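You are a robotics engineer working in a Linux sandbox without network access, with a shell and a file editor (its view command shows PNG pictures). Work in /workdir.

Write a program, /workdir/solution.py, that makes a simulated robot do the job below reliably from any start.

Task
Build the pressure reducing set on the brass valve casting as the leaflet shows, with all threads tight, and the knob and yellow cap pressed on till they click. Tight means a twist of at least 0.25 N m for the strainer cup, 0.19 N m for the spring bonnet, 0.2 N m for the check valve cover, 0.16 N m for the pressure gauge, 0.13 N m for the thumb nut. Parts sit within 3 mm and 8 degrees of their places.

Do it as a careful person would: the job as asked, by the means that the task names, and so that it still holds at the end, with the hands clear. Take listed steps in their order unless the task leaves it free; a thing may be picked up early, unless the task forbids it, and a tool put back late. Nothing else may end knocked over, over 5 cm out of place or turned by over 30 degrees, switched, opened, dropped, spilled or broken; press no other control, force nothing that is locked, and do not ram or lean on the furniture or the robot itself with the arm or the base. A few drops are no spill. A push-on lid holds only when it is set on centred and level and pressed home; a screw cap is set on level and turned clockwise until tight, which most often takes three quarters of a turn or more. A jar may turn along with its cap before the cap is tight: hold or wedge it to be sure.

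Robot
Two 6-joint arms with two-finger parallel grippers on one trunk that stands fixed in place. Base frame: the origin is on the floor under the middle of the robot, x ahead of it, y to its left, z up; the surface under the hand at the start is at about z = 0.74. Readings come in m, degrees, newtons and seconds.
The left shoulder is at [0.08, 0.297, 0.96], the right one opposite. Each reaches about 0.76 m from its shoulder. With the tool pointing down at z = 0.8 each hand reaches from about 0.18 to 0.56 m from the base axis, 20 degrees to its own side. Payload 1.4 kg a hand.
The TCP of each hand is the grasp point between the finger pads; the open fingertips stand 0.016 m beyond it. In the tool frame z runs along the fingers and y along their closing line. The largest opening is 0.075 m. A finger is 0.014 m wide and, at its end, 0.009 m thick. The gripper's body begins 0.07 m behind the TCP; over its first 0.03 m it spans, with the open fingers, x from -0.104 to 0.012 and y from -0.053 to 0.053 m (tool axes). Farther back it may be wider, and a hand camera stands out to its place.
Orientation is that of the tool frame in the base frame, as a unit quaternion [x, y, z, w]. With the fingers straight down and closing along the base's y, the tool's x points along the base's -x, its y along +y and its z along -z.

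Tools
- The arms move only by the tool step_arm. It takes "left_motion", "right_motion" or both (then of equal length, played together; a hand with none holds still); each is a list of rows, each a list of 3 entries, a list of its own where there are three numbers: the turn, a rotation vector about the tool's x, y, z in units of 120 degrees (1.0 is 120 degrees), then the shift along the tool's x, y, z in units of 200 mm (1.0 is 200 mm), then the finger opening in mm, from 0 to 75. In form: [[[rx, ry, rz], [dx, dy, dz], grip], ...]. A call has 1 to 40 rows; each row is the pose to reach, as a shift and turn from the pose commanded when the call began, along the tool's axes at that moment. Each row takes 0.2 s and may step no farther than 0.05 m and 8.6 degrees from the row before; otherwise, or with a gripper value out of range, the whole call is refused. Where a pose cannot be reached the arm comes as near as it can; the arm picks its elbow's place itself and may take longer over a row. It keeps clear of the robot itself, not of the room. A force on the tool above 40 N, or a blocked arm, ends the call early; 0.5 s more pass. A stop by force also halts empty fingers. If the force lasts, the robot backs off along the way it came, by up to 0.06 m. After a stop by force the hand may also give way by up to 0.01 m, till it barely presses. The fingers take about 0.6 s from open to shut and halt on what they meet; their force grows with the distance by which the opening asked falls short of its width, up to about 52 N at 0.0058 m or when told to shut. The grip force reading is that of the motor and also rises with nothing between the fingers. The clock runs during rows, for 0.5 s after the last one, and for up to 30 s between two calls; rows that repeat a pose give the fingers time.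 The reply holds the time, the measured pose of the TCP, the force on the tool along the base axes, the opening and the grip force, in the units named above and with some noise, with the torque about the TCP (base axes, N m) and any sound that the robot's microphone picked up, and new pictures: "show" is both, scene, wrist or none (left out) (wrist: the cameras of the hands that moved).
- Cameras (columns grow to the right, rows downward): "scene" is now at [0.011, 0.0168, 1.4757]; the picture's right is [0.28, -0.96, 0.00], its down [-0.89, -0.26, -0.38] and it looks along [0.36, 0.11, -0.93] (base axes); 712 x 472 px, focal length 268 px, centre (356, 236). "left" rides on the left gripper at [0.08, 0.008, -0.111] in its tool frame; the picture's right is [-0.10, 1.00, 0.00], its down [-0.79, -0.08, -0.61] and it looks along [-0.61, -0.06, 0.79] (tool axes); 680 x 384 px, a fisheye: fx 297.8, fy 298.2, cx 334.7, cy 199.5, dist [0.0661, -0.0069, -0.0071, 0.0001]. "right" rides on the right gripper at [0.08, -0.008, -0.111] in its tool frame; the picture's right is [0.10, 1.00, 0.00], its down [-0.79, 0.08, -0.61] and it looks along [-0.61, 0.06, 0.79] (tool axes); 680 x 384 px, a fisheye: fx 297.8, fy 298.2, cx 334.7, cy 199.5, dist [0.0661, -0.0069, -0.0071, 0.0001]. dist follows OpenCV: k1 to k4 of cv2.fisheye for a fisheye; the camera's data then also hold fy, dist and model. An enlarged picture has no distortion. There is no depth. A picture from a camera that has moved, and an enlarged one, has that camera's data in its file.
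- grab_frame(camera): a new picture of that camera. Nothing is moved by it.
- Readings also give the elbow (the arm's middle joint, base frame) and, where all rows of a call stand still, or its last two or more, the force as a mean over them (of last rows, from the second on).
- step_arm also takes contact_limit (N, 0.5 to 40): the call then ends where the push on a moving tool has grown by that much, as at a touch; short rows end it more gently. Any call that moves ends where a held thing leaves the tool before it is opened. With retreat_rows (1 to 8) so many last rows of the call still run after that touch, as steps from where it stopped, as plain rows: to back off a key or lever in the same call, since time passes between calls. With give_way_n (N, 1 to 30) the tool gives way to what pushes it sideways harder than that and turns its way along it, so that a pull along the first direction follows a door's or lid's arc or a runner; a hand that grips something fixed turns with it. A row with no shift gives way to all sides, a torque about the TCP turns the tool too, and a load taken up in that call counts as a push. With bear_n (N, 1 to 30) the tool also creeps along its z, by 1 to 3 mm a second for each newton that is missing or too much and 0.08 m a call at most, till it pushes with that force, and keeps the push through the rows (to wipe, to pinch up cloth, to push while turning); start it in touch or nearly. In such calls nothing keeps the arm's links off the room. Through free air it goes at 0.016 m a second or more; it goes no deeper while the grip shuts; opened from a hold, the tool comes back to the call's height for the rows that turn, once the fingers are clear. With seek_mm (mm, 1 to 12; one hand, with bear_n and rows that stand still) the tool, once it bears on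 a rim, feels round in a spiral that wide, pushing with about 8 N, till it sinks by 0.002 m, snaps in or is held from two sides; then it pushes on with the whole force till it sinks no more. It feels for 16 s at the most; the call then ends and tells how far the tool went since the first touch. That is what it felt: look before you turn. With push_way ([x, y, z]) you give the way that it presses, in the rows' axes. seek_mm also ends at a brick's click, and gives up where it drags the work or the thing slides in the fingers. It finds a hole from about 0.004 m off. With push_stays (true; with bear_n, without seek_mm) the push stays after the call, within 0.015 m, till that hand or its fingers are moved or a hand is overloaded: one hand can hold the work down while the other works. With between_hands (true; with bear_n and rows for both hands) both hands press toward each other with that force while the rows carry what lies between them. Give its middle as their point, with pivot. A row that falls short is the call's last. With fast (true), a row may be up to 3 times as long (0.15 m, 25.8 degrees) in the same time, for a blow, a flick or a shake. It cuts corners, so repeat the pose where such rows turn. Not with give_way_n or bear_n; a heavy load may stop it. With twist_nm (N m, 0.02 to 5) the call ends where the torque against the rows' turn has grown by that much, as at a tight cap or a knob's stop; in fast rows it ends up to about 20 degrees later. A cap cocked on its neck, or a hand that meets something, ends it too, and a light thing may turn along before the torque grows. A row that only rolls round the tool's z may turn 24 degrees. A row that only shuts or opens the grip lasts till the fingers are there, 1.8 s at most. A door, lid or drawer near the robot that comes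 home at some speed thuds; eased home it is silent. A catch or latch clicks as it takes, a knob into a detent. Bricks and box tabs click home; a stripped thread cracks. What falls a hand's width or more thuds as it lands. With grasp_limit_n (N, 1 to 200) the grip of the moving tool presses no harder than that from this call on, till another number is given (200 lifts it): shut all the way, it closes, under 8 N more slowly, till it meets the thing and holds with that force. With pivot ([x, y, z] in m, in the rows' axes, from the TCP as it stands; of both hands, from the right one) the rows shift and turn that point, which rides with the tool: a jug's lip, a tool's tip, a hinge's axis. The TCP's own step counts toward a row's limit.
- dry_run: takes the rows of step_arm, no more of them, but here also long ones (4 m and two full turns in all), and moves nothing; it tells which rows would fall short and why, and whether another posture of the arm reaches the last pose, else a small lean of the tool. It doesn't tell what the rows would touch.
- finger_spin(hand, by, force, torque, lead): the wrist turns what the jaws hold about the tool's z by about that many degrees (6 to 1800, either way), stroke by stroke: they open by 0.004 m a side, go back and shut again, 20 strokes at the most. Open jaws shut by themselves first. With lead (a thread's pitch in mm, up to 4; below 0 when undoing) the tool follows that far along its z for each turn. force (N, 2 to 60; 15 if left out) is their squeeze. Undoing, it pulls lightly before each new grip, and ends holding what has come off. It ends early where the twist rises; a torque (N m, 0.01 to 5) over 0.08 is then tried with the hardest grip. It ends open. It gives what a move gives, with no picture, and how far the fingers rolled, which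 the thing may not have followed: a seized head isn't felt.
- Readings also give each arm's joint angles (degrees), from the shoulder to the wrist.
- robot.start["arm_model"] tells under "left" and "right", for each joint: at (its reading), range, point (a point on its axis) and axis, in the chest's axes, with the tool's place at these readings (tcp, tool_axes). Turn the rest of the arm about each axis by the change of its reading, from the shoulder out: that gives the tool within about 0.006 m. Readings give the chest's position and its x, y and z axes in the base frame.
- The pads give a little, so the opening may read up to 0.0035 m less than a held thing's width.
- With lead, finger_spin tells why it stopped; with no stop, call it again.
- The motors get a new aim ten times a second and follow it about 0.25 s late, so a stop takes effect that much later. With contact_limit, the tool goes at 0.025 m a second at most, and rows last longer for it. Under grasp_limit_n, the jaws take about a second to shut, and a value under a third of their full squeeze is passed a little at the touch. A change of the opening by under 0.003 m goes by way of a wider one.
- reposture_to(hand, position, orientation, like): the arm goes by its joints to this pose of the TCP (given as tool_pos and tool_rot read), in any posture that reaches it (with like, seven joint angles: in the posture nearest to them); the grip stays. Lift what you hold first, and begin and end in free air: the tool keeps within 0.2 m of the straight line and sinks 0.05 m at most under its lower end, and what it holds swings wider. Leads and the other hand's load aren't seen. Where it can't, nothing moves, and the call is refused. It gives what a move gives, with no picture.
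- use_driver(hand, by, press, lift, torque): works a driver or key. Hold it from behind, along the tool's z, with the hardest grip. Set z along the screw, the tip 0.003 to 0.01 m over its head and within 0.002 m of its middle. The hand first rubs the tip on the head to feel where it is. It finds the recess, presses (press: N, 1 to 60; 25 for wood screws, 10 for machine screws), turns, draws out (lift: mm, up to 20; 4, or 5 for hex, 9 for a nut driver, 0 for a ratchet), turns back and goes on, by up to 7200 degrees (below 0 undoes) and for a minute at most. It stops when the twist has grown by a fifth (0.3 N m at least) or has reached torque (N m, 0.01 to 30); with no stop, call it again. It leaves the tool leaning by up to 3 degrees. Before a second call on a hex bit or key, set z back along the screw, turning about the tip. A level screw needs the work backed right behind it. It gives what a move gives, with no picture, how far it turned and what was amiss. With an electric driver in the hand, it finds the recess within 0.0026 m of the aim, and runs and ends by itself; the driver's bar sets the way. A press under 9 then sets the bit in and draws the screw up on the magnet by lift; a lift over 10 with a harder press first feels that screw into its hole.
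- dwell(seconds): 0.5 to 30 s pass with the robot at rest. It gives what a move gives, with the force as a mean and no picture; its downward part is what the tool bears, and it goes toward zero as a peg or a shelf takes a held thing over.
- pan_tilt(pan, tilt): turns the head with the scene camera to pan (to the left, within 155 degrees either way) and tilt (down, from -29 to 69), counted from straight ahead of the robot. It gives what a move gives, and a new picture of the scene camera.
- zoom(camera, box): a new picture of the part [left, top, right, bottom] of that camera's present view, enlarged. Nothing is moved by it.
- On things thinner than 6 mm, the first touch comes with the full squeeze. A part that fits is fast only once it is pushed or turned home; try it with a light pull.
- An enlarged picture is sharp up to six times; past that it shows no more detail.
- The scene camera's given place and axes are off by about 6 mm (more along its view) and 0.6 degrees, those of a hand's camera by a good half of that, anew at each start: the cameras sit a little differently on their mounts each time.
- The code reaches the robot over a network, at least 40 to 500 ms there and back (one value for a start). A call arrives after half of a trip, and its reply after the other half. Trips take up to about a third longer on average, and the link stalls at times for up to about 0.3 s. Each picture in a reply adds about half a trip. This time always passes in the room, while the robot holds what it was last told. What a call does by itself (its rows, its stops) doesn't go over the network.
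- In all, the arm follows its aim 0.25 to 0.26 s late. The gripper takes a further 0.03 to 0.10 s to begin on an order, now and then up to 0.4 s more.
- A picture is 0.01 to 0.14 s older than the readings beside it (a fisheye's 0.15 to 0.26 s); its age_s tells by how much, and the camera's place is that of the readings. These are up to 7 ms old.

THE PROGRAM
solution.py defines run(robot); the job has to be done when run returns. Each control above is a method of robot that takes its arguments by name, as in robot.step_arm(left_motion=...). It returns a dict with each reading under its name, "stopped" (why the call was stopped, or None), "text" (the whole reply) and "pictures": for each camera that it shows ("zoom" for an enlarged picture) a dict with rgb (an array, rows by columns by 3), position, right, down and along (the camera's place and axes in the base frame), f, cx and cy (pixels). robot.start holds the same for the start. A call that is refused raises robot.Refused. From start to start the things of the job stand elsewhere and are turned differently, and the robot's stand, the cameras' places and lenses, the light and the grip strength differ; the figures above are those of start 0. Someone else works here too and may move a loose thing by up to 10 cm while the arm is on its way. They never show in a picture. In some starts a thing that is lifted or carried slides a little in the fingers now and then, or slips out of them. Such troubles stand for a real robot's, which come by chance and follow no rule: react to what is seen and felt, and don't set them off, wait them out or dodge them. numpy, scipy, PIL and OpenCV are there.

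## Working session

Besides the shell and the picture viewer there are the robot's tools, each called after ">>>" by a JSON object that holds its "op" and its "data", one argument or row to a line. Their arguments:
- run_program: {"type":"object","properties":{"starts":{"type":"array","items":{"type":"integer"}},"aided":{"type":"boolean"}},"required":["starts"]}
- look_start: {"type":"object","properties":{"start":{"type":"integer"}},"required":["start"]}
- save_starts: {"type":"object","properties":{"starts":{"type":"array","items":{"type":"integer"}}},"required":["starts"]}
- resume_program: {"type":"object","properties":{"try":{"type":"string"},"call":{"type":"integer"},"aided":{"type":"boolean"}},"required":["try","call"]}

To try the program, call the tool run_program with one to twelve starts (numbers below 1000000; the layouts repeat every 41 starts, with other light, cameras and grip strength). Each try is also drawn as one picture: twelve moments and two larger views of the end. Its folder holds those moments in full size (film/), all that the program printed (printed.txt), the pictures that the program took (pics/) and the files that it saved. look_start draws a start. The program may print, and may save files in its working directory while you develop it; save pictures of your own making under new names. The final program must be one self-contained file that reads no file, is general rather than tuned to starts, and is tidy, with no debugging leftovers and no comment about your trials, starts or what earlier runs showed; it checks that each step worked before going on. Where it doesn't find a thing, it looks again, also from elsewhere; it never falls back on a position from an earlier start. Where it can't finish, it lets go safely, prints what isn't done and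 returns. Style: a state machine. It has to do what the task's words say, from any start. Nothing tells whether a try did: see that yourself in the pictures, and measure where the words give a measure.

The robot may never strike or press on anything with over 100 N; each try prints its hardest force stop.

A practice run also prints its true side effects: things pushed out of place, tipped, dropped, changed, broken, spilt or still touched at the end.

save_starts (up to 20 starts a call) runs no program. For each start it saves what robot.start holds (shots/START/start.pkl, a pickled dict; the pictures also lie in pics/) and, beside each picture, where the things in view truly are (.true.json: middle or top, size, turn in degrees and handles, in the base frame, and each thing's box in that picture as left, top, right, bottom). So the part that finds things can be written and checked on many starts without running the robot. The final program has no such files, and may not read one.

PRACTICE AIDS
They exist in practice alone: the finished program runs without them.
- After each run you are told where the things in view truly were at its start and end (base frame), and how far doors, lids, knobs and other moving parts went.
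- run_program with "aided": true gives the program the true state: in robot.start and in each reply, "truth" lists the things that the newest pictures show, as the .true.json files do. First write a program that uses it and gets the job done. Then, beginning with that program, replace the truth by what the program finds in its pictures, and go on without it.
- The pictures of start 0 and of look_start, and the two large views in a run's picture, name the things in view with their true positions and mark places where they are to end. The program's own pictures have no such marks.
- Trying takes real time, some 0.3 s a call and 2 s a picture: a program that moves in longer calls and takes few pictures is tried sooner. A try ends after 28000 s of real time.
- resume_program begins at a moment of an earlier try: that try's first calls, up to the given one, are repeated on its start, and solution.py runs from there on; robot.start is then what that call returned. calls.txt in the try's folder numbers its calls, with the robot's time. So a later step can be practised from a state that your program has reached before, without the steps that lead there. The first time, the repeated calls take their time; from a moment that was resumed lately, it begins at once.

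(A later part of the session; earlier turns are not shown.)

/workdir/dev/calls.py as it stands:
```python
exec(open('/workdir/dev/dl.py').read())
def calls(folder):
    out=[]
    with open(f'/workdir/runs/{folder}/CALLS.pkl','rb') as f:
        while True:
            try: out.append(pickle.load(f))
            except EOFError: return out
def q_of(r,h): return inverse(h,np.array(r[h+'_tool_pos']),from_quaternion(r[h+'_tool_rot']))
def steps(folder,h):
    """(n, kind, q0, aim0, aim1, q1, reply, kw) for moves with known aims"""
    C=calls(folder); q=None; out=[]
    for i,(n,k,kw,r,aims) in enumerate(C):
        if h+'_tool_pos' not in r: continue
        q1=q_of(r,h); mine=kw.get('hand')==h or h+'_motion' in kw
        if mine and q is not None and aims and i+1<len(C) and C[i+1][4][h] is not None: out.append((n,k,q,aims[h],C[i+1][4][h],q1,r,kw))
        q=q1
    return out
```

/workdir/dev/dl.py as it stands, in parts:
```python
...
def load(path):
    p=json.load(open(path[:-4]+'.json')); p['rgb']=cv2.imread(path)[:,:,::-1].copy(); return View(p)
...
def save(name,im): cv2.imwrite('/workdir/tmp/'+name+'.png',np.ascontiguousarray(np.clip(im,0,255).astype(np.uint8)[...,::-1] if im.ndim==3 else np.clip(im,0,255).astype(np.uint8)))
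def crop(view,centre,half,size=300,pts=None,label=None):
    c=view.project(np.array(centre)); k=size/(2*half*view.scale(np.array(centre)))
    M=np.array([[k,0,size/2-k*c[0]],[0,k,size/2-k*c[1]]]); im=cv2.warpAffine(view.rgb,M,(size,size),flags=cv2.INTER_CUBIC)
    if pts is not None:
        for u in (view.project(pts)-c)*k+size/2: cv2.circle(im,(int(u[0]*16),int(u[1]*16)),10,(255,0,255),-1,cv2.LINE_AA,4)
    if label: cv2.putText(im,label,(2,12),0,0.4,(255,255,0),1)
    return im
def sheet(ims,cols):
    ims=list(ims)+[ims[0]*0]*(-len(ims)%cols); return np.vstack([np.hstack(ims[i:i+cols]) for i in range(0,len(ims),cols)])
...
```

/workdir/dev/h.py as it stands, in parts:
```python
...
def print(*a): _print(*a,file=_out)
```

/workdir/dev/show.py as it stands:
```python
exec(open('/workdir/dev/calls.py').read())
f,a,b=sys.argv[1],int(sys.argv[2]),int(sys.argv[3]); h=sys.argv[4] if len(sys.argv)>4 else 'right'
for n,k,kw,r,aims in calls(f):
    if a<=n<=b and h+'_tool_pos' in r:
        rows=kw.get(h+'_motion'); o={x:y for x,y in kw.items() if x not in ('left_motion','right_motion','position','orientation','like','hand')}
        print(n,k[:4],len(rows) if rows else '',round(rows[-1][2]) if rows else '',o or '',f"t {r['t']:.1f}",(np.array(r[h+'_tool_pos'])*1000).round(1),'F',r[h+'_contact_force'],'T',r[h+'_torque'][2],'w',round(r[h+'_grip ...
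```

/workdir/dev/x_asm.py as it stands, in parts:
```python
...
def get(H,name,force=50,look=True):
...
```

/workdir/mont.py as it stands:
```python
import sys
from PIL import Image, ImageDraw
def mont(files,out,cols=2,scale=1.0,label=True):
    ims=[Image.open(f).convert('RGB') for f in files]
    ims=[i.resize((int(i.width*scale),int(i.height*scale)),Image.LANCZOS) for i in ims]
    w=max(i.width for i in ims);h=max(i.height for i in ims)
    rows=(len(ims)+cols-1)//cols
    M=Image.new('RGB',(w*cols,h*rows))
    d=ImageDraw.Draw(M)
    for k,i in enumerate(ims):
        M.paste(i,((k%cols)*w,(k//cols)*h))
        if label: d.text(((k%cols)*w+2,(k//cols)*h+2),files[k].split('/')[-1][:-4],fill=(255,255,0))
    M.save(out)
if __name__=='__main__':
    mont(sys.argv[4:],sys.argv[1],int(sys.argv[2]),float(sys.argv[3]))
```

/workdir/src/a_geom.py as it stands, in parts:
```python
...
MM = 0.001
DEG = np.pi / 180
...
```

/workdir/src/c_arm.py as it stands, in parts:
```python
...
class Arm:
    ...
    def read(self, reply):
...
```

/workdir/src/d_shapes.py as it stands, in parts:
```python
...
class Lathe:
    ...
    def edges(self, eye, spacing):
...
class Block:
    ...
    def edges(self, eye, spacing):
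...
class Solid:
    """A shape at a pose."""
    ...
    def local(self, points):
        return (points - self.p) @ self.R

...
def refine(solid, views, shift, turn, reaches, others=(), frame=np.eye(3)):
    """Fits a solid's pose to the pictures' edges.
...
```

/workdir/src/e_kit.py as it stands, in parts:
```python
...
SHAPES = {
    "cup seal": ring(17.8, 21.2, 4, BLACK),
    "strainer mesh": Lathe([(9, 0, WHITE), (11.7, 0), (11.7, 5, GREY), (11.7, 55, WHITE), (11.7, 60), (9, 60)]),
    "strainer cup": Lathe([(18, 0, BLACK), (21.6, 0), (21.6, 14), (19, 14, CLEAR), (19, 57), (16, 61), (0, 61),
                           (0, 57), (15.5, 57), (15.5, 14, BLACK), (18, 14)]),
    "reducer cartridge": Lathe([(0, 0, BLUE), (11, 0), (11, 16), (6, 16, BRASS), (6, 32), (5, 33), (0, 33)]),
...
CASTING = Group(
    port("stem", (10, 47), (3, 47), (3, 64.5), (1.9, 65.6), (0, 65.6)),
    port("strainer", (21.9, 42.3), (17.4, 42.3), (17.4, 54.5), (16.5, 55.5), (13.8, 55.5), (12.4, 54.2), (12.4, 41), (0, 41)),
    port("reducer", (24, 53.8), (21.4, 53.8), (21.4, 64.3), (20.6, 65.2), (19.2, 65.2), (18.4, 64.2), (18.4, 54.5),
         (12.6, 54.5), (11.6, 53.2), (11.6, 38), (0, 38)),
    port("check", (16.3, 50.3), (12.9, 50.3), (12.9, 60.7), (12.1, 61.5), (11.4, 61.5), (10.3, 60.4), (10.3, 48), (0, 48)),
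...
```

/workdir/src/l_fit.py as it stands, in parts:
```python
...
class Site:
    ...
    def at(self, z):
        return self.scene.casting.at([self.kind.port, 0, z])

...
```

```bash
cd /workdir && cat runs/023_start124/OUT.txt; ls runs/023_start124 runs/023_start124/film; cat runs/023_start83/OUT.txt | tail -40; cat runs/023_start124/printed.txt | head
```

```text
off [-2.15 -3.79  0.  ]
pick left stop lever c 3.8 mat 1 sh 0.54 miss [-0.14  0.61 -1.72] w 17.0 17.0 15.8
pick right stop lever c 2.7 mat 0 sh 0.52 miss [0.19 0.04 0.43] w 17.0 17.0 15.7
  held [29.53  0.72 16.64] axis [ 1.11 -0.06] sh 0.46
  yaw 0 span -5 0 top 66
  port [ 0.96 -0.52  0.  ] 0.59 held [30.32  0.73 14.39] [-0.42  0.07]
  lined up [-0.5 -0.9 67.2] F [-1.   0.8  2.4] Tz -0.06 w 15.7 roll 80  
  sink [ 0.7  0.  58.2] F [0.8 0.4 0.7] Tz -0.03 w 15.7 roll 79  
  sink [ 0.8 -0.4 51.3] F [-0.1 -0.7  4.2] Tz -0.06 w 15.7 roll 79  
  sink [ 1.2  0.6 51.3] F [ 0.8 -0.5  4.9] Tz -0.04 w 15.7 roll 79  
   TRUE [ -2.71 -25.24] z [48. 60.] tilt 0 yaw 87.0 rel 1.0 c [0.465, -0.198] 86.0 t=112 n=110
pick right thumb nut c 2.5 mat 1 sh 0.72 miss [-1.39 -0.1   0.4 ] w 19.0 19.0 18.6
  held [ 0.88  0.1  23.  ] axis [-0.49  0.23] sh 0.60
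  yaw -5 span -120 120 top 66
  port [-0.    0.47 -0.02] 0.57 held [ 1.17  0.05 22.88] [-1.23  0.2 ]
  lined up [ 0.3 -0.4 67.5] F [ 0.4 -0.8  1.5] Tz 0.0 w 18.6 roll 1  
  sink [-0.1  0.3 62.1] F [3.7 0.  5.4] Tz -0.03 w 18.6 roll 1  
  sink [-0.1  0.9 62.2] F [ 4.7 -0.7  6.8] Tz -0.05 w 18.6 roll 1  
  seek [-0.3  0.7 59.3] F [ 4.2 -0.3 11.1] Tz -0.11 w 18.3 roll 2  [('t_mean force', [0.21, 0.0, 9.81]), (' first touch', [-0.0003, -0.0002, -0.0006])]
       ['valve casting', 'strainer mesh', 'cup seal', 'reducer cartridge', 'diaphragm', 'slip ring', 'coil spring', 'spring plate', 'check valve', 'fibre washer', 'stop lever', 'strainer cup', 'spring bonnet', 'setting knob', 'check valve cover', 'test point cap']
  turn 120 tot 120 [-0.   0.9 59.9] F [ 0.5 -1.9  8.4] Tz 0.06 w 18.2 roll 116  
  turn 240 tot 360 [ 0.2 -0.1 57.9] F [ 4.7 -0.3 -0.3] Tz 0.11 w 18.6 roll 116  
  turn 240 tot 599 [ 0.1  0.2 57.7] F [-0.2 -0.5  0.6] Tz 0.08 w 17.6 roll 116  
  turn 240 tot 839 [ 0.2 -0.6 56. ] F [ 3.6 -1.6  0.2] Tz 0.07 w 18.3 roll 116  
  turn 191 tot 1030 [ 2.2 -2.2 54.7] F [ 4.5 -0.2 -0.4] Tz 0.06 w 18.3 roll 66  
  turn 49 tot 1079 [-0.7 -1.3 53.8] F [ 3.2 -1.2 -0.3] Tz 0.07 w 18.3 roll 116  
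  turn 240 tot 1319 [ 1.  -0.3 54.3] F [ 4.7 -1.2  0.6] Tz 0.06 w 17.6 roll 116  
  turn 240 tot 1559 [ 1.7  0.5 55.2] F [ 2.9 -1.7  0.3] Tz 0.01 w 17.6 roll 116  
  turn 239 tot 1798 [ 1.7  0.2 55.7] F [ 2.9 -0.1  0.4] Tz 0.04 w 18.5 roll 115  
       ['valve casting', 'strainer mesh', 'cup seal', 'reducer cartridge', 'diaphragm', 'slip ring', 'coil spring', 'spring plate', 'check valve', 'fibre washer', 'stop lever', 'strainer cup', 'spring bonnet', 'setting knob', 'check valve cover', 'test point cap']
  press [ 0.4  0.  51.8] F [-1.2  1.3 15.1] Tz 0.08 w 18.3 roll -113  [('t_mean force', [2.31, 0.9, 10.56])]
    1.4:0.07 3.3:0.05 4.9:0.04 6.1:0.03 7.5:0.04 8.6:0.06 10.4:0.05 12.1:0.00 
   ['valve casting', 'strainer mesh', 'cup seal', 'reducer cartridge', 'diaphragm', 'slip ring', 'coil spring', 'spring plate', 'check valve', 'fibre washer', 'stop lever', 'strainer cup', 'spring bonnet', 'setting knob', 'check valve cover', 'test point cap']
    13.3:0.05 14.8:0.05 16.2:0.07 18.0:0.06 19.2:0.01 21.0:0.03 22.2:0.06 23.9:0.00 
   ['valve casting', 'strainer mesh', 'cup seal', 'reducer cartridge', 'diaphragm', 'slip ring', 'coil spring', 'spring plate', 'check valve', 'fibre washer', 'stop lever', 'strainer cup', 'spring bonnet', 'setting knob', 'check valve cover', 'test point cap']
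    25.8:0.05 26.9:0.03 28.4:0.06 29.7:0.06 31.4:0.05 32.6:0.04 34.2:0.05 35.5:0.07 
   ['valve casting', 'strainer mesh', 'cup seal', 'reducer cartridge', 'diaphragm', 'slip ring', 'coil spring', 'spring plate', 'check valve', 'fibre washer', 'stop lever', 'strainer cup', 'spring bonnet', 'setting knob', 'check valve cover', 'test point cap']
    36.9:0.02 38.7:0.04
  tight [ 2.9 -1.5 48.5] F [-7.7  1.1 22.4] Tz 0.04 w 18.7 roll -74  [('t_mean force', [-6.68, 1.62, 22.97])]
       ['valve casting', 'strainer mesh', 'cup seal', 'reducer cartridge', 'diaphragm', 'slip ring', 'coil spring', 'spring plate', 'check valve', 'fibre washer', 'stop lever', 'strainer cup', 'spring bonnet', 'setting knob', 'check valve cover', 'test point cap']
   ['valve casting', 'strainer mesh', 'cup seal', 'reducer cartridge', 'diaphragm', 'slip ring', 'coil spring', 'spring plate', 'check valve', 'fibre washer', 'stop lever', 'strainer cup', 'spring bonnet', 'setting knob', 'check valve cover', 'test point cap'] t=405 n=244
pick right pressure gauge c 0.9 mat 1 sh 0.49 miss [-0.56  0.28 -0.92] w 40.0 40.0 39.2
  held [ 0.91 -0.22 43.16] axis [ 0.04 -0.09] sh 0.68
  yaw 110 span -205 35 top 52
  port [-0.55 -0.49 -0.03] 0.65 held [ 1.61 -0.23 43.71] [-0.06  0.02]
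  lined up [-0.6 -0.6 55.3] F [-2.3 -1.6 -0.1] Tz 0.01 w 39.2 roll -78  
  sink [-0.2  0.5 50.4] F [-0.2 -0.5  2.2] Tz 0.01 w 39.2 roll -78  
  sink [-0.5  0.6 44.7] F [ 0.7 -0.5  3. ] Tz -0.08 w 39.2 roll -78  
       ['valve casting', 'strainer mesh', 'cup seal', 'reducer cartridge', 'diaphragm', 'slip ring', 'coil spring', 'spring plate', 'check valve', 'fibre washer', 'stop lever', 'strainer cup', 'spring bonnet', 'setting knob', 'check valve cover', 'test point cap']
  turn 204 tot 204 [-0.2  2.3 42.2] F [3.9 1.  5.2] Tz 0.06 w 39.2 roll 115  
  turn 239 tot 443 [ 0.4  3.8 42.9] F [ 3.9  3.  -0.1] Tz 0.04 w 39.6 roll 116  
  turn 239 tot 683 [-1.5  2.9 41.7] F [2.9 1.1 0.1] Tz 0.08 w 38.9 roll 116  
  turn 239 tot 922 [-0.4  5.  41.2] F [10.2  3.8  0. ] Tz 0.06 w 39.4 roll 116  
  turn 108 tot 1029 [-1.7  0.9 41.1] F [-10.1  -4.6   0.4] Tz 0.05 w 39.1 roll -10  
  turn 43 tot 1072 [-2.9  2.5 40.4] F [-0.4  0.4  0. ] Tz -0.06 w 39.1 roll 29 d): the torque grew by the amoun 
       ['valve casting', 'strainer mesh', 'cup seal', 'reducer cartridge', 'diaphragm', 'slip ring', 'coil spring', 'spring plate', 'check valve', 'fibre washer', 'stop lever', 'strainer cup', 'spring bonnet', 'setting knob', 'check valve cover', 'test point cap']
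  press [-1.8  2.7 38.6] F [ 8.2  3.9 11.5] Tz -0.1 w 39.1 roll 29  [('t_mean force', [4.93, 2.49, 8.49])]
    0.3:0.08 1.0:0.20 2.0:0.23 3.5:0.24 4.7:0.27 6.3:0.22 7.5:0.28 9.0:0.30 
   ['valve casting', 'strainer mesh', 'cup seal', 'reducer cartridge', 'diaphragm', 'slip ring', 'coil spring', 'spring plate', 'check valve', 'fibre washer', 'stop lever', 'strainer cup', 'spring bonnet', 'setting knob', 'check valve cover', 'test point cap']
    10.3:0.32 11.8:0.34
  tight [-1.4  3.5 35.5] F [-0.8 -1.9 23.4] Tz 0.34 w 39.1 roll 40  [('t_mean force', [-0.83, -1.61, 22.3])]
       ['valve casting', 'strainer mesh', 'cup seal', 'reducer cartridge', 'diaphragm', 'slip ring', 'coil spring', 'spring plate', 'check valve', 'fibre washer', 'stop lever', 'strainer cup', 'spring bonnet', 'setting knob', 'check valve cover', 'test point cap']
   ['valve casting', 'strainer mesh', 'cup seal', 'reducer cartridge', 'diaphragm', 'slip ring', 'coil spring', 'spring plate', 'check valve', 'fibre washer', 'stop lever', 'strainer cup', 'spring bonnet', 'setting knob', 'check valve cover', 'test point cap'] t=536 n=325
runs/023_start124:
00_pick_stop_lever.json
00_pick_stop_lever.png
01_pick_stop_lever.json
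01_pick_stop_lever.png
02_held_stop_lever.json
02_held_stop_lever.png
03_port_stop_lever.json
03_port_stop_lever.png
04_done_stop_lever.json
04_done_stop_lever.png
05_pick_thumb_nut.json
05_pick_thumb_nut.png
06_held_thumb_nut.json
06_held_thumb_nut.png
07_port_thumb_nut.json
07_port_thumb_nut.png
08_done_thumb_nut.json
08_done_thumb_nut.png
09_pick_pressure_gauge.json
09_pick_pressure_gauge.png
10_held_pressure_gauge.json
10_held_pressure_gauge.png
11_port_pressure_gauge.json
11_port_pressure_gauge.png
12_done_pressure_gauge.json
12_done_pressure_gauge.png
CALLS.pkl
LOG.pkl
OUT.txt
calls.txt
film
film.png
pics
printed.txt
solution.py

runs/023_start124/film:
00_0s.png
01_20s.png
02_46s.png
03_69s.png
04_95s.png
05_120s.png
06_166s.png
07_227s.png
08_295s.png
09_356s.png
10_439s.png
11_536s.png
  port [ 0.79  0.65 -0.02] 0.32 held [ 0.69 -1.31 17.76] [-3.45 -0.18]
  lined up [ 0.  -0.1 68.7] F [0.5 0.1 1.4] Tz -0.04 w 13.7 roll 87  
  sink [ 0.4  0.2 67.4] F [ 0.1 -0.3  6.3] Tz 0.01 w 13.7 roll 87  
  seek [ 1.  -2.8 65.6] F [ 4.   0.9 10.5] Tz 0.02 w 13.7 roll 84  [('t_mean force', [-0.79, 0.01, 9.71]), (' first touch', [0.0002, -0.0008, -0.0004])]
  port [ 0.12 -0.01 -0.  ] 0.31 held [ 1.22 -1.54 17.52] [-3.25 -0.18]
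  lined up [-0.4  0.1 68.1] F [1.1 0.3 2.6] Tz 0.01 w 13.7 roll 88  
  sink [ 0.2  0.7 67.6] F [ 1.9 -0.7  6.7] Tz -0.02 w 13.7 roll 88  
  seek [ 0.9 -1.2 66. ] F [3.6 1.  9.8] Tz -0.04 w 13.7 roll 85  [('t_mean force', [-0.9, -0.14, 9.77]), (' first touch', [0.0002, -0.0007, -0.0003])]
   TRUE [-120.71  -31.24] z [-2. 13.] tilt 2 yaw -134.0 rel 140.0 c [0.465, -0.198] 86.0 t=189 n=142
pick right thumb nut c 2.8 mat 1 sh 0.72 miss [-0.75 -1.06  1.98] w 19.0 19.0 18.6
  held [ 1.31  0.24 21.05] axis [0.48 0.1 ] sh 0.57
  yaw -0 span -125 120 top 66
  port [ 0.66 -0.19  0.01] 0.22 held [ 1.63  0.11 21.28] [-0.15  0.06]
  lined up [ 0.2  0.  70.4] F [-1.2 -0.5 -0.2] Tz 0.04 w 18.6 roll -3  
  sink [ 1.3 -0.  64.8] F [-2.  -0.4  3.5] Tz -0.02 w 18.6 roll -3  
  sink [ 1.2  0.2 64.5] F [1.4 0.  5.7] Tz 0.03 w 18.6 roll -3  
  seek [ 0.9 -2.2 63.1] F [ 5.5  1.5 11. ] Tz -0.02 w 18.6 roll -4  [('t_mean force', [-0.48, 0.04, 9.74]), (' first touch', [-0.0004, -0.0008, -0.0002])]
       ['valve casting', 'strainer mesh', 'cup seal', 'reducer cartridge', 'diaphragm', 'slip ring', 'coil spring', 'spring plate', 'check valve', 'fibre washer', 'stop lever', 'strainer cup', 'spring bonnet', 'setting knob', 'check valve cover', 'test point cap']
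       ['valve casting', 'strainer mesh', 'cup seal', 'reducer cartridge', 'diaphragm', 'slip ring', 'coil spring', 'spring plate', 'check valve', 'fibre washer', 'stop lever', 'strainer cup', 'spring bonnet', 'setting knob', 'check valve cover', 'test point cap']
  turn 125 tot 125 [ 5.1 -1.6 60.1] F [ 0.7 -1.9  8.3] Tz 0.07 w 18.6 roll 116  
  turn 246 tot 370 [ 1.5 -6.2 57.8] F [ 5.5 -2.2 -0.4] Tz 0.03 w 17.3 roll 116  
  turn 246 tot 616 [ 1.6 -4.6 57.4] F [ 7.1 -2.2 -0.3] Tz 0.03 w 17.3 roll 116  
  turn 245 tot 861 [-0.1 -5.9 55.6] F [ 4.1 -2.5 -0.2] Tz 0.04 w 17.2 roll 116  
  turn 169 tot 1030 [18.   8.3 56.4] F [ 6.9  0.9 -1.1] Tz 0.04 w 0.3 roll 41  
  turn 77 tot 1107 [20.4 -1.2 59.9] F [ 5.7 -0.8 -1.2] Tz 0.02 w 0.3 roll 116  
  turn 246 tot 1352 [18.5 -5.1 58.4] F [ 3.1 -1.2 -1.5] Tz 0.06 w 0.0 roll 116  
  turn 245 tot 1597 [14.6 -4.4 58.2] F [ 4.5 -1.1 -0.4] Tz 0.03 w 0.1 roll 116  
  turn 246 tot 1843 [14.8 -3.  58.5] F [ 5.5 -1.1 -0.2] Tz 0.03 w 0.1 roll 116  
       ['valve casting', 'strainer mesh', 'cup seal', 'reducer cartridge', 'diaphragm', 'slip ring', 'coil spring', 'spring plate', 'check valve', 'fibre washer', 'stop lever', 'strainer cup', 'spring bonnet', 'setting knob', 'check valve cover', 'test point cap']
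  press [ 6.8  5.4 37.4] F [-2.3  0.9  8.3] Tz 0.05 w 0.1 roll -117  [('t_mean force', [-2.29, 0.69, 4.74])]
    0.9:0.20 2.1:0.22 3.5:0.29 5.0:0.29 6.6:0.29 8.1:0.32 9.7:0.32 11.0:0.25 
   ['valve casting', 'strainer mesh', 'cup seal', 'reducer cartridge', 'diaphragm', 'slip ring', 'coil spring', 'spring plate', 'check valve', 'fibre washer', 'stop lever', 'strainer cup', 'spring bonnet', 'setting knob', 'check valve cover', 'test point cap']
    12.6:0.33 14.2:0.31 15.7:0.31 17.3:0.29 18.5:0.33 19.9:0.31 21.6:0.30 23.3:0.32 
   ['valve casting', 'strainer mesh', 'cup seal', 'reducer cartridge', 'diaphragm', 'slip ring', 'coil spring', 'spring plate', 'check valve', 'fibre washer', 'stop lever', 'strainer cup', 'spring bonnet', 'setting knob', 'check valve cover', 'test point cap']
    24.6:0.32 26.1:0.30 27.7:0.30 29.1:0.30 31.1:0.25 32.2:0.30 33.8:0.29 35.3:0.26 
   ['valve casting', 'strainer mesh', 'cup seal', 'reducer cartridge', 'diaphragm', 'slip ring', 'coil spring', 'spring plate', 'check valve', 'fibre washer', 'stop lever', 'strainer cup', 'spring bonnet', 'setting knob', 'check valve cover', 'test point cap']
    36.5:0.31 38.2:0.22
  tight [-5.7  4.1 36.1] F [-7.6  1.3 23.5] Tz 0.22 w 0.1 roll -78  [('t_mean force', [-7.6, 1.53, 23.21])]
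       ['valve casting', 'strainer mesh', 'cup seal', 'reducer cartridge', 'diaphragm', 'slip ring', 'coil spring', 'spring plate', 'check valve', 'fibre washer', 'stop lever', 'strainer cup', 'spring bonnet', 'setting knob', 'check valve cover', 'test point cap']
   ['valve casting', 'strainer mesh', 'cup seal', 'reducer cartridge', 'diaphragm', 'slip ring', 'coil spring', 'spring plate', 'check valve', 'fibre washer', 'stop lever', 'strainer cup', 'spring bonnet', 'setting knob', 'check valve cover', 'test point cap'] t=470 n=282
```

```bash
cd /workdir && python3 mont.py tmp/m.png 3 1.4 runs/023_start124/05_pick_thumb_nut.png runs/023_start124/06_held_thumb_nut.png runs/023_start124/07_port_thumb_nut.png runs/023_start124/08_done_thumb_nut.png runs/023_start124/04_done_stop_lever.png runs/023_start124/12_done_pressure_gauge.png
```

```text
(no output)
```

View /workdir/tmp/m.png

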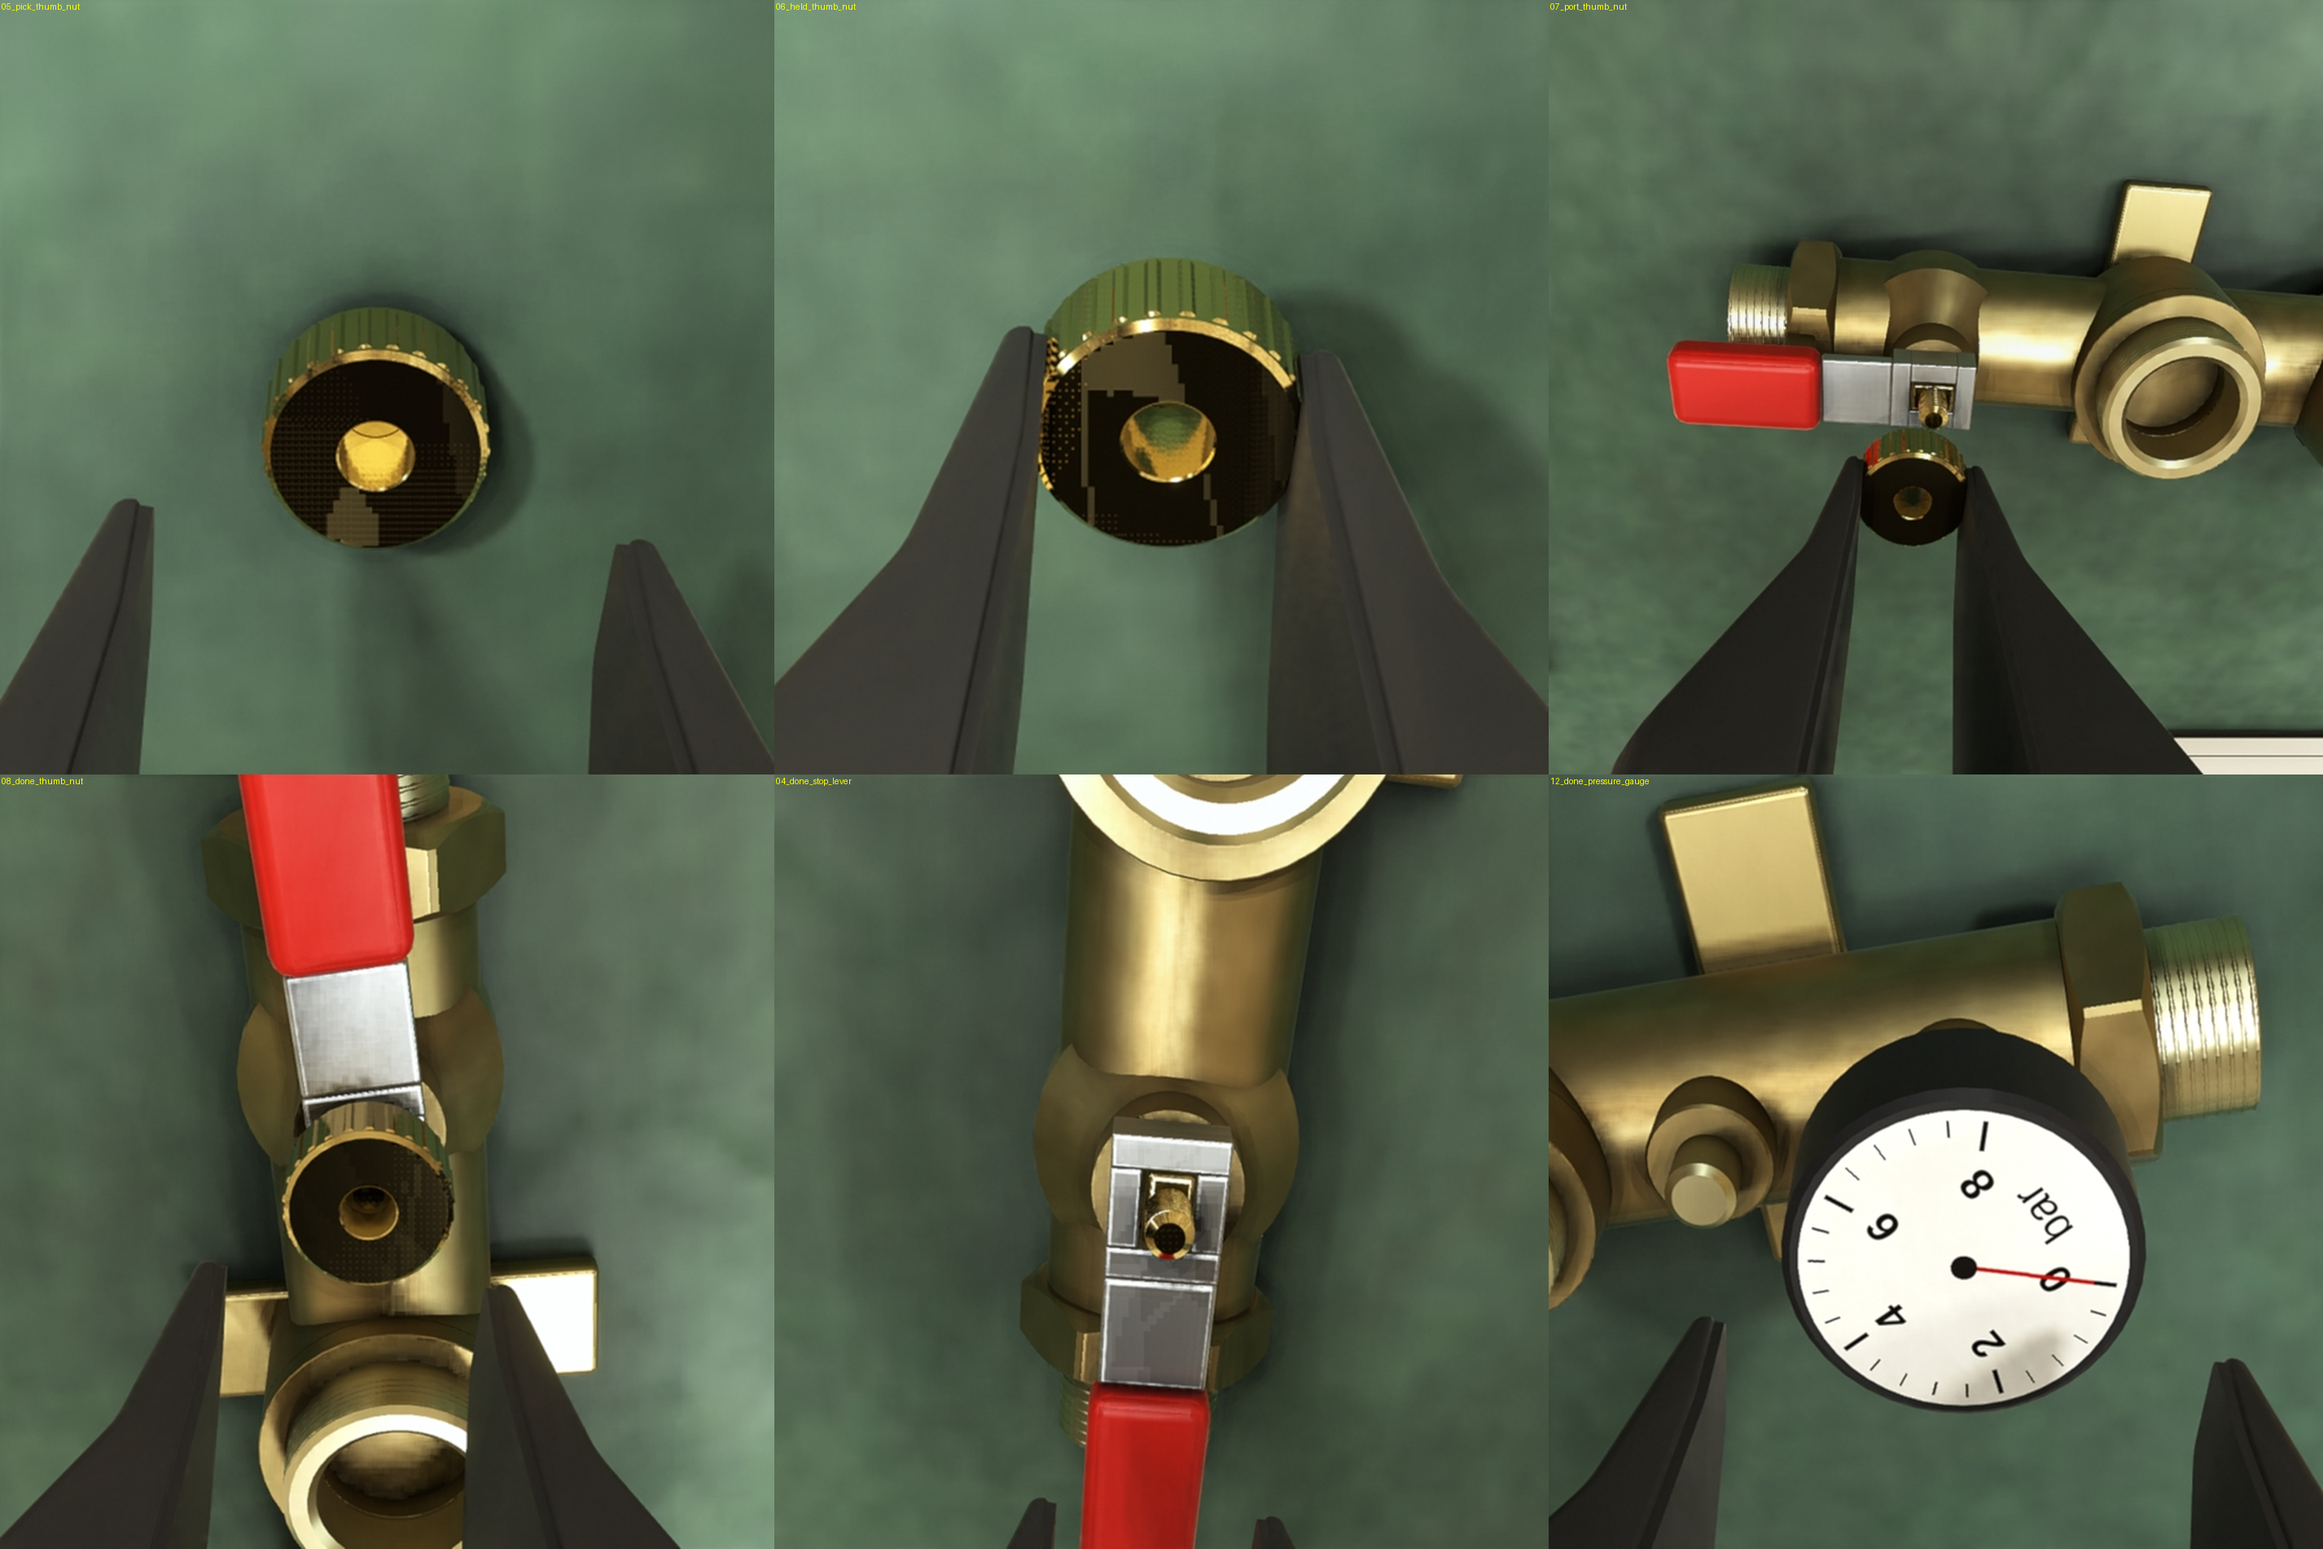

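```bash
cd /workdir && cat > dev/n1.py <<'E'
exec(open('/workdir/dev/dl.py').read())
D='/workdir/runs/023_start124/'; L={l[0]:l for l in pickle.load(open(D+'LOG.pkl','rb'))}
ims=[]
for tag in ('04_done_stop_lever','08_done_thumb_nut'):
    v=load(D+tag+'.png'); c=Solid(CASTING,*L[tag][1:3])
    c,sh=refine(c,[v],[.003,.003,.002],[0,0,.02],(3,2,1,.6,.4)); print(tag,sh,c.p)
    if 'nut' in tag:
        for z in (55,58,61,64):
            n,sh=refine(Solid(SHAPES['thumb nut'],c.at([-.113,0,z*MM])),[v],[.002,.002,.004],[.1,.1,0],(2,1,.6,.4)); print(z,c.local(n.p)*1000,n.axis/DEG,sh)
        ims.append(crop(v,n.middle,.02,800,np.r_[n.edges(v.p,1*MM)[0],c.edges(v.p,1*MM)[0]]))
        ims.append(crop(v,n.middle,.02,800))
save('m',sheet(ims,2))
E
python3 dev/n1.py; python3 dev/show.py 023_start124 128 160 right | cut -c1-230
```

```text
04_done_stop_lever 0.45802251369830943 [ 0.47 -0.2   0.74]
08_done_thumb_nut 0.2867613601304263 [ 0.47 -0.2   0.74]
55 [-114.53   -1.01   59.03] [ 1.23  2.16 57.24] 0.7214071090604265
58 [-114.54   -0.93   59.13] [ 1.64  2.11 57.23] 0.7320714860902705
61 [-112.18   -0.29   60.2 ] [ 3.78 -7.05 56.73] 0.5784362076772348
64 [-112.66   -1.68   65.36] [-5.38 -4.99 56.82] 0.5174758640440859
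129 dwel   {'seconds': 0.5} t 129.5 [ 458.7 -317.9  845.6] F [6.2, -0.5, -0.4] T 0.01 w 18.6 57.8 roll 0.3  
131 dwel   {'seconds': 0.5} t 130.8 [ 458.7 -317.9  845.6] F [5.9, -0.1, -0.7] T -0.03 w 18.6 58.4 roll 0.3  
133 repo    t 132.3 [ 458.2 -315.   837.7] F [5.6, -1.0, -0.4] T 0.07 w 18.6 58.7 roll 0.8  
134 repo    t 133.1 [ 458.  -312.4  835.9] F [-0.6, -0.4, -0.9] T 0.04 w 18.6 58.0 roll 1.0  
135 repo    t 133.8 [ 459.1 -312.8  835.3] F [1.1, 0.4, 0.0] T 0.01 w 18.6 58.4 roll 0.9  
136 repo    t 134.6 [ 459.7 -313.   833.4] F [-4.8, -0.5, 1.0] T -0.03 w 18.6 58.3 roll 0.9  
137 repo    t 135.4 [ 456.4 -313.1  834.4] F [-2.5, 0.4, -1.0] T -0.04 w 18.6 57.8 roll 0.8  
138 repo    t 136.2 [ 458.8 -313.5  837.5] F [-4.0, 0.0, -0.7] T 0.0 w 18.6 58.0 roll 0.8  
139 repo    t 136.9 [ 458.8 -312.6  833.5] F [2.4, -0.8, 2.5] T 0.02 w 18.6 58.3 roll 0.8  
140 repo    t 137.7 [ 458.2 -313.8  829.7] F [0.4, -0.8, 1.5] T 0.0 w 18.6 57.8 roll 0.7  
141 step 3 0  t 138.9 [ 457.8 -312.9  824.3] F [3.7, 0.0, 5.4] T -0.03 w 18.6 57.7 roll 0.8  
142 step 2 0  t 139.9 [ 457.8 -312.1  824.5] F [4.7, -0.7, 6.8] T -0.05 w 18.6 58.0 roll 0.8  
143 step 3 0 {'bear_n': 8, 'seek_mm': 8} t 156.8 [ 457.3 -312.8  823. ] F [4.2, -0.3, 11.1] T -0.11 w 18.3 57.6 roll 1.5  
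144 dwel   {'seconds': 0.5} t 157.9 [ 457.3 -312.7  823. ] F [4.1, -1.6, 11.2] T -0.13 w 18.3 57.9 roll 1.6  
146 repo    t 158.9 [ 457.8 -312.5  824.6] F [2.0, -0.2, 0.9] T -0.09 w 18.3 58.3 roll 1.8  
147 step 17 0 {'twist_nm': 0.24, 'bear_n': 4} t 163.3 [ 456.1 -310.5  824.3] F [0.5, -1.9, 8.4] T 0.06 w 18.2 58.4 roll 115.5  
148 step 1 27  t 164.9 [ 455.8 -311.3  825.2] F [0.3, -0.2, 0.3] T -0.01 w 27.0 0.1 roll 115.4  
149 repo    t 165.8 [ 455.8 -311.5  825.3] F [0.2, -0.4, -0.1] T 0.0 w 27.0 0.0 roll 115.4  
150 step 16 27 {'fast': True} t 169.6 [ 459.2 -308.4  820.6] F [3.8, -0.1, 0.8] T 0.0 w 27.0 0.0 roll -113.2  
151 repo    t 170.3 [ 458.8 -308.9  821. ] F [3.9, 0.4, -1.4] T -0.02 w 27.0 0.1 roll -113.8  
152 step 1 0 {'grasp_limit_n': 200} t 171.3 [ 458.2 -309.6  821.1] F [3.0, 0.3, -0.2] T -0.03 w 18.6 57.5 roll -113.9  
153 step 33 0 {'twist_nm': 0.24} t 182.1 [ 455.8 -311.1  822.1] F [4.7, -0.3, -0.3] T 0.11 w 18.6 57.8 roll 115.6  
154 step 1 27  t 183.1 [ 456.2 -311.1  821.7] F [3.8, -0.5, -0.8] T 0.04 w 27.5 0.1 roll 115.8  
155 step 16 27 {'fast': True} t 187.0 [ 459.3 -308.5  818.9] F [4.1, 0.7, -0.7] T -0.03 w 27.5 0.1 roll -113.6  
156 repo    t 187.7 [ 458.1 -308.4  818.9] F [-1.4, -1.4, -1.6] T 0.07 w 27.5 0.0 roll -113.4  
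157 repo    t 188.5 [ 459.8 -308.7  821. ] F [6.3, 0.4, -0.8] T 0.02 w 27.5 0.1 roll -113.3  
158 step 1 0 {'grasp_limit_n': 200} t 189.5 [ 458.3 -309.7  820.7] F [-0.5, 0.6, -0.2] T 0.05 w 17.6 57.7 roll -113.1  
159 step 32 0 {'twist_nm': 0.24} t 196.7 [ 456.4 -311.   822. ] F [-0.2, -0.5, 0.6] T 0.08 w 17.6 58.2 roll 115.8  
160 step 1 27  t 197.7 [ 455.9 -310.9  822. ] F [4.7, -0.5, -0.1] T 0.05 w 27.5 0.2 roll 116.0  
```

View /workdir/tmp/m.png

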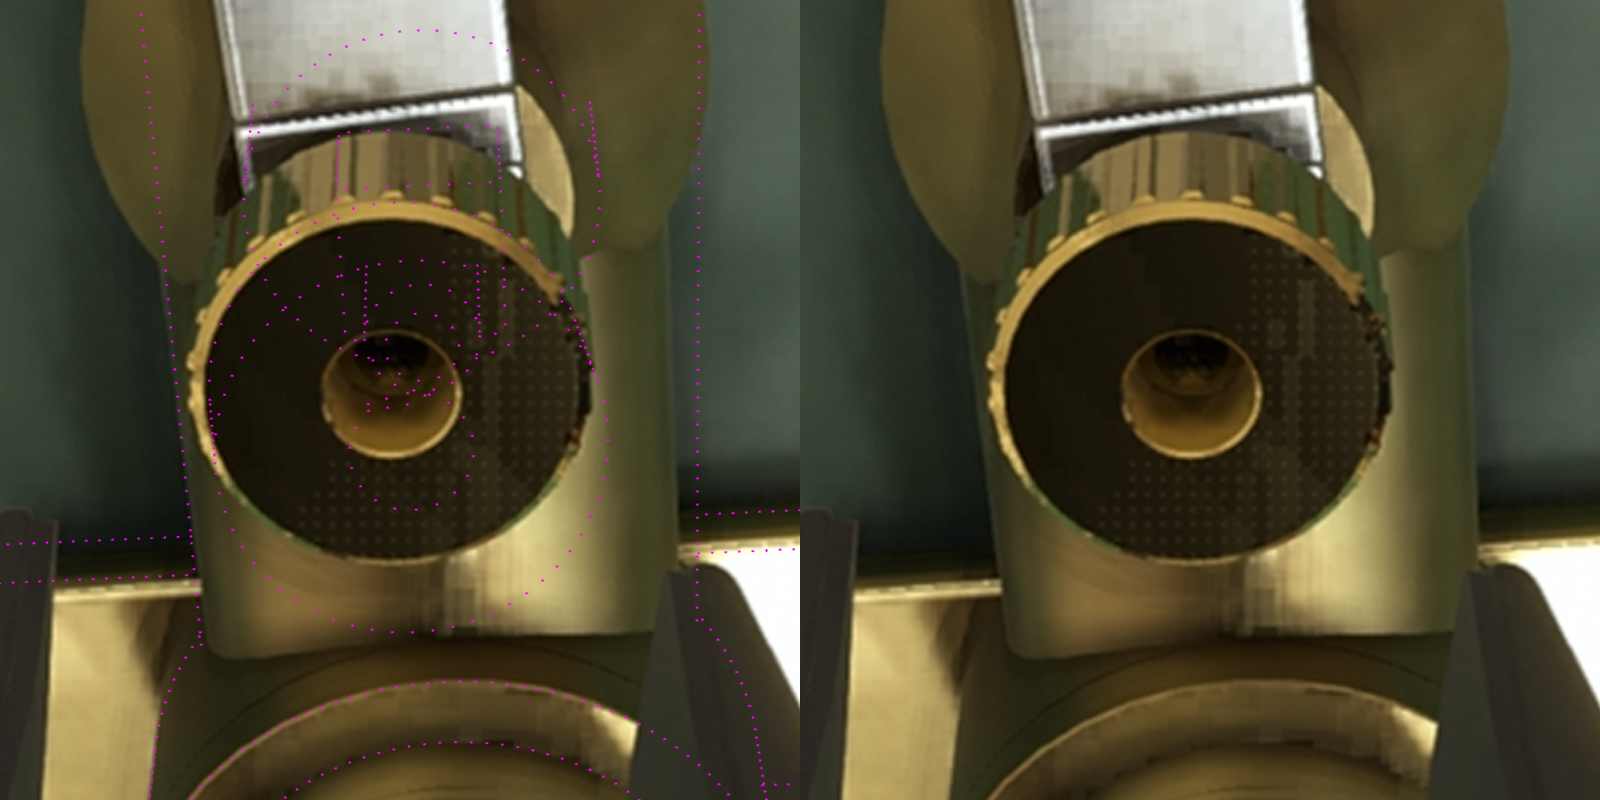

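```bash
cd /workdir && cat dev/calls.py dev/show.py; python3 - <<'E'
import pickle
for d in ('023_start124','023_start83'):
    f=open(f'/workdir/runs/{d}/CALLS.pkl','rb')
    while 1:
        try: n,k,kw,r,a=pickle.load(f)
        except EOFError: break
        if r.get('heard'): print(d,n,k,r['heard'])
E
python3 dev/show.py 023_start124 160 205 right | grep -v repo | cut -c1-200
```

```text
exec(open('/workdir/dev/dl.py').read())
def calls(folder):
    out=[]
    with open(f'/workdir/runs/{folder}/CALLS.pkl','rb') as f:
        while True:
            try: out.append(pickle.load(f))
            except EOFError: return out
def q_of(r,h): return inverse(h,np.array(r[h+'_tool_pos']),from_quaternion(r[h+'_tool_rot']))
def steps(folder,h):
    """(n, kind, q0, aim0, aim1, q1, reply, kw) for moves with known aims"""
    C=calls(folder); q=None; out=[]
    for i,(n,k,kw,r,aims) in enumerate(C):
        if h+'_tool_pos' not in r: continue
        q1=q_of(r,h); mine=kw.get('hand')==h or h+'_motion' in kw
        if mine and q is not None and aims and i+1<len(C) and C[i+1][4][h] is not None: out.append((n,k,q,aims[h],C[i+1][4][h],q1,r,kw))
        q=q1
    return out
exec(open('/workdir/dev/calls.py').read())
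f,a,b=sys.argv[1],int(sys.argv[2]),int(sys.argv[3]); h=sys.argv[4] if len(sys.argv)>4 else 'right'
for n,k,kw,r,aims in calls(f):
    if a<=n<=b and h+'_tool_pos' in r:
        rows=kw.get(h+'_motion'); o={x:y for x,y in kw.items() if x not in ('left_motion','right_motion','position','orientation','like','hand')}
        print(n,k[:4],len(rows) if rows else '',round(rows[-1][2]) if rows else '',o or '',f"t {r['t']:.1f}",(np.array(r[h+'_tool_pos'])*1000).round(1),'F',r[h+'_contact_force'],'T',r[h+'_torque'][2],'w',round(r[h+'_grip_width']*1000,1),r[h+'_grasp_force'],'roll',r[h+'_joint angles'][6],(r['stopped'] or '')[:200],r.get('heard',''))
160 step 1 27  t 197.7 [ 455.9 -310.9  822. ] F [4.7, -0.5, -0.1] T 0.05 w 27.5 0.2 roll 116.0  
161 step 16 27 {'fast': True} t 201.6 [ 459.1 -308.5  817.9] F [3.9, 1.0, -0.8] T -0.02 w 27.5 0.1 roll -113.3  
163 step 1 0 {'grasp_limit_n': 200} t 203.3 [ 458.2 -308.5  819. ] F [2.8, 2.2, -0.2] T 0.0 w 18.4 57.8 roll -113.7  
164 step 33 0 {'twist_nm': 0.24} t 213.2 [ 456.  -311.6  820.2] F [3.6, -1.6, 0.2] T 0.07 w 18.3 58.3 roll 115.8  
165 step 1 27  t 214.1 [ 455.4 -311.8  820.1] F [3.5, -0.9, -0.5] T 0.04 w 27.1 0.0 roll 116.1  
166 step 16 27 {'fast': True} t 218.0 [ 458.5 -307.7  816.6] F [4.1, 0.0, -0.6] T -0.04 w 27.1 0.1 roll -113.4  
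168 step 1 0 {'grasp_limit_n': 200} t 219.7 [ 458.4 -308.9  816.9] F [2.2, 0.5, 0.0] T -0.06 w 18.3 58.0 roll -113.5  
169 step 26 0 {'twist_nm': 0.24} t 227.0 [ 457.7 -315.2  817.8] F [4.5, -0.2, -0.4] T 0.06 w 18.3 57.7 roll 66.0  
170 step 25 0 {'twist_nm': 0.17} t 234.7 [ 455.7 -311.7  818.2] F [3.2, -1.2, -0.3] T 0.07 w 18.3 58.5 roll 115.7  
171 step 1 27  t 235.6 [ 455.6 -310.1  819.4] F [1.9, -0.4, -0.5] T 0.05 w 27.5 0.1 roll 116.2  
172 step 16 27 {'fast': True} t 239.5 [ 458.6 -308.   815.7] F [3.2, 0.1, -0.4] T -0.01 w 27.5 0.1 roll -113.2  
174 step 1 0 {'grasp_limit_n': 200} t 241.5 [ 459.1 -309.2  817.6] F [1.5, 0.1, 0.2] T -0.06 w 17.6 57.9 roll -113.8  
175 step 40 0 {'twist_nm': 0.17} t 255.5 [ 460.4 -312.4  816.9] F [-2.2, 0.7, 0.0] T 0.07 w 17.6 58.1 roll -36.5  
176 step 40 0 {'twist_nm': 0.17} t 264.1 [ 459.  -314.9  818.1] F [5.2, 0.5, 0.0] T 0.05 w 17.6 57.9 roll 35.8  
177 step 40 0 {'twist_nm': 0.17} t 272.7 [ 456.9 -311.2  818.6] F [4.9, -0.8, 0.3] T 0.07 w 17.6 58.0 roll 114.1  
178 step 1 0 {'twist_nm': 0.17} t 273.4 [ 456.9 -311.   818.6] F [4.7, -1.2, 0.6] T 0.06 w 17.6 57.9 roll 115.8  
179 step 1 27  t 275.1 [ 456.7 -311.3  818.2] F [0.1, 0.3, 0.2] T 0.05 w 27.5 0.0 roll 115.7  
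180 step 16 27 {'fast': True} t 279.0 [ 459.6 -307.9  816.1] F [4.2, 1.0, -1.3] T -0.06 w 27.5 0.0 roll -113.6  
184 step 1 0 {'grasp_limit_n': 200} t 282.3 [ 459.9 -309.9  818.8] F [-0.1, 0.4, -0.2] T 0.03 w 18.5 57.9 roll -113.3  
185 step 40 0 {'twist_nm': 0.17} t 294.7 [ 459.7 -313.1  817.9] F [-0.5, 0.1, -0.8] T 0.06 w 18.4 58.2 roll -36.4  
186 step 40 0 {'twist_nm': 0.17} t 303.3 [ 458.1 -314.3  819.2] F [3.2, -0.5, 0.5] T 0.09 w 18.0 58.0 roll 35.9  
187 step 40 0 {'twist_nm': 0.17} t 311.9 [ 457.4 -310.6  819.7] F [5.0, -1.5, 0.8] T 0.05 w 17.6 58.1 roll 113.7  
188 step 1 0 {'twist_nm': 0.17} t 312.6 [ 457.5 -310.5  819.5] F [2.9, -1.7, 0.3] T 0.01 w 17.6 58.2 roll 115.6  
189 step 1 27  t 313.6 [ 455.9 -309.7  819. ] F [3.8, -1.7, -0.1] T 0.06 w 27.7 0.0 roll 116.0  
190 step 16 27 {'fast': True} t 317.5 [ 459.7 -307.9  816.6] F [4.1, 0.3, -0.3] T -0.04 w 27.7 0.0 roll -113.5  
194 step 1 0 {'grasp_limit_n': 200} t 321.0 [ 460.1 -310.1  819.6] F [0.5, -0.2, 0.3] T -0.01 w 18.4 57.7 roll -113.5  
195 step 40 0 {'twist_nm': 0.17} t 337.9 [ 460.2 -312.7  818.3] F [-8.5, -0.2, 0.9] T 0.06 w 18.6 58.1 roll -36.3  
196 step 40 0 {'twist_nm': 0.17} t 346.4 [ 458.8 -314.5  819.8] F [4.6, -0.2, -0.2] T 0.06 w 18.6 58.1 roll 36.0  
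197 step 40 0 {'twist_nm': 0.17} t 355.0 [ 457.8 -310.9  820.2] F [5.0, -1.0, 0.0] T 0.05 w 18.5 57.7 roll 113.7  
198 step 1 0 {'twist_nm': 0.17} t 355.8 [ 457.8 -310.6  820.1] F [2.9, -0.1, 0.4] T 0.04 w 18.5 57.9 roll 115.3  
199 dwel   {'seconds': 0.5} t 356.8 [ 457.8 -310.6  820.1] F [1.8, -1.5, 0.0] T 0.08 w 18.5 58.1 roll 115.3  
201 step 1 27  t 357.9 [ 458.1 -310.9  820. ] F [3.3, 0.2, 0.1] T 0.06 w 26.9 0.1 roll 116.1  
202 step 16 27 {'fast': True} t 361.8 [ 459.  -308.6  816.3] F [4.5, 1.9, -0.4] T -0.03 w 26.9 0.1 roll -113.5  
204 step 1 0 {'grasp_limit_n': 200} t 363.5 [ 459.5 -308.3  816.7] F [4.5, 0.3, -0.2] T -0.04 w 18.3 57.9 roll -113.5  
205 step 6 0 {'bear_n': 22} t 365.3 [ 459.8 -308.9  814.4] F [-1.2, 1.3, 15.1] T 0.08 w 18.3 58.3 roll -113.2  
```

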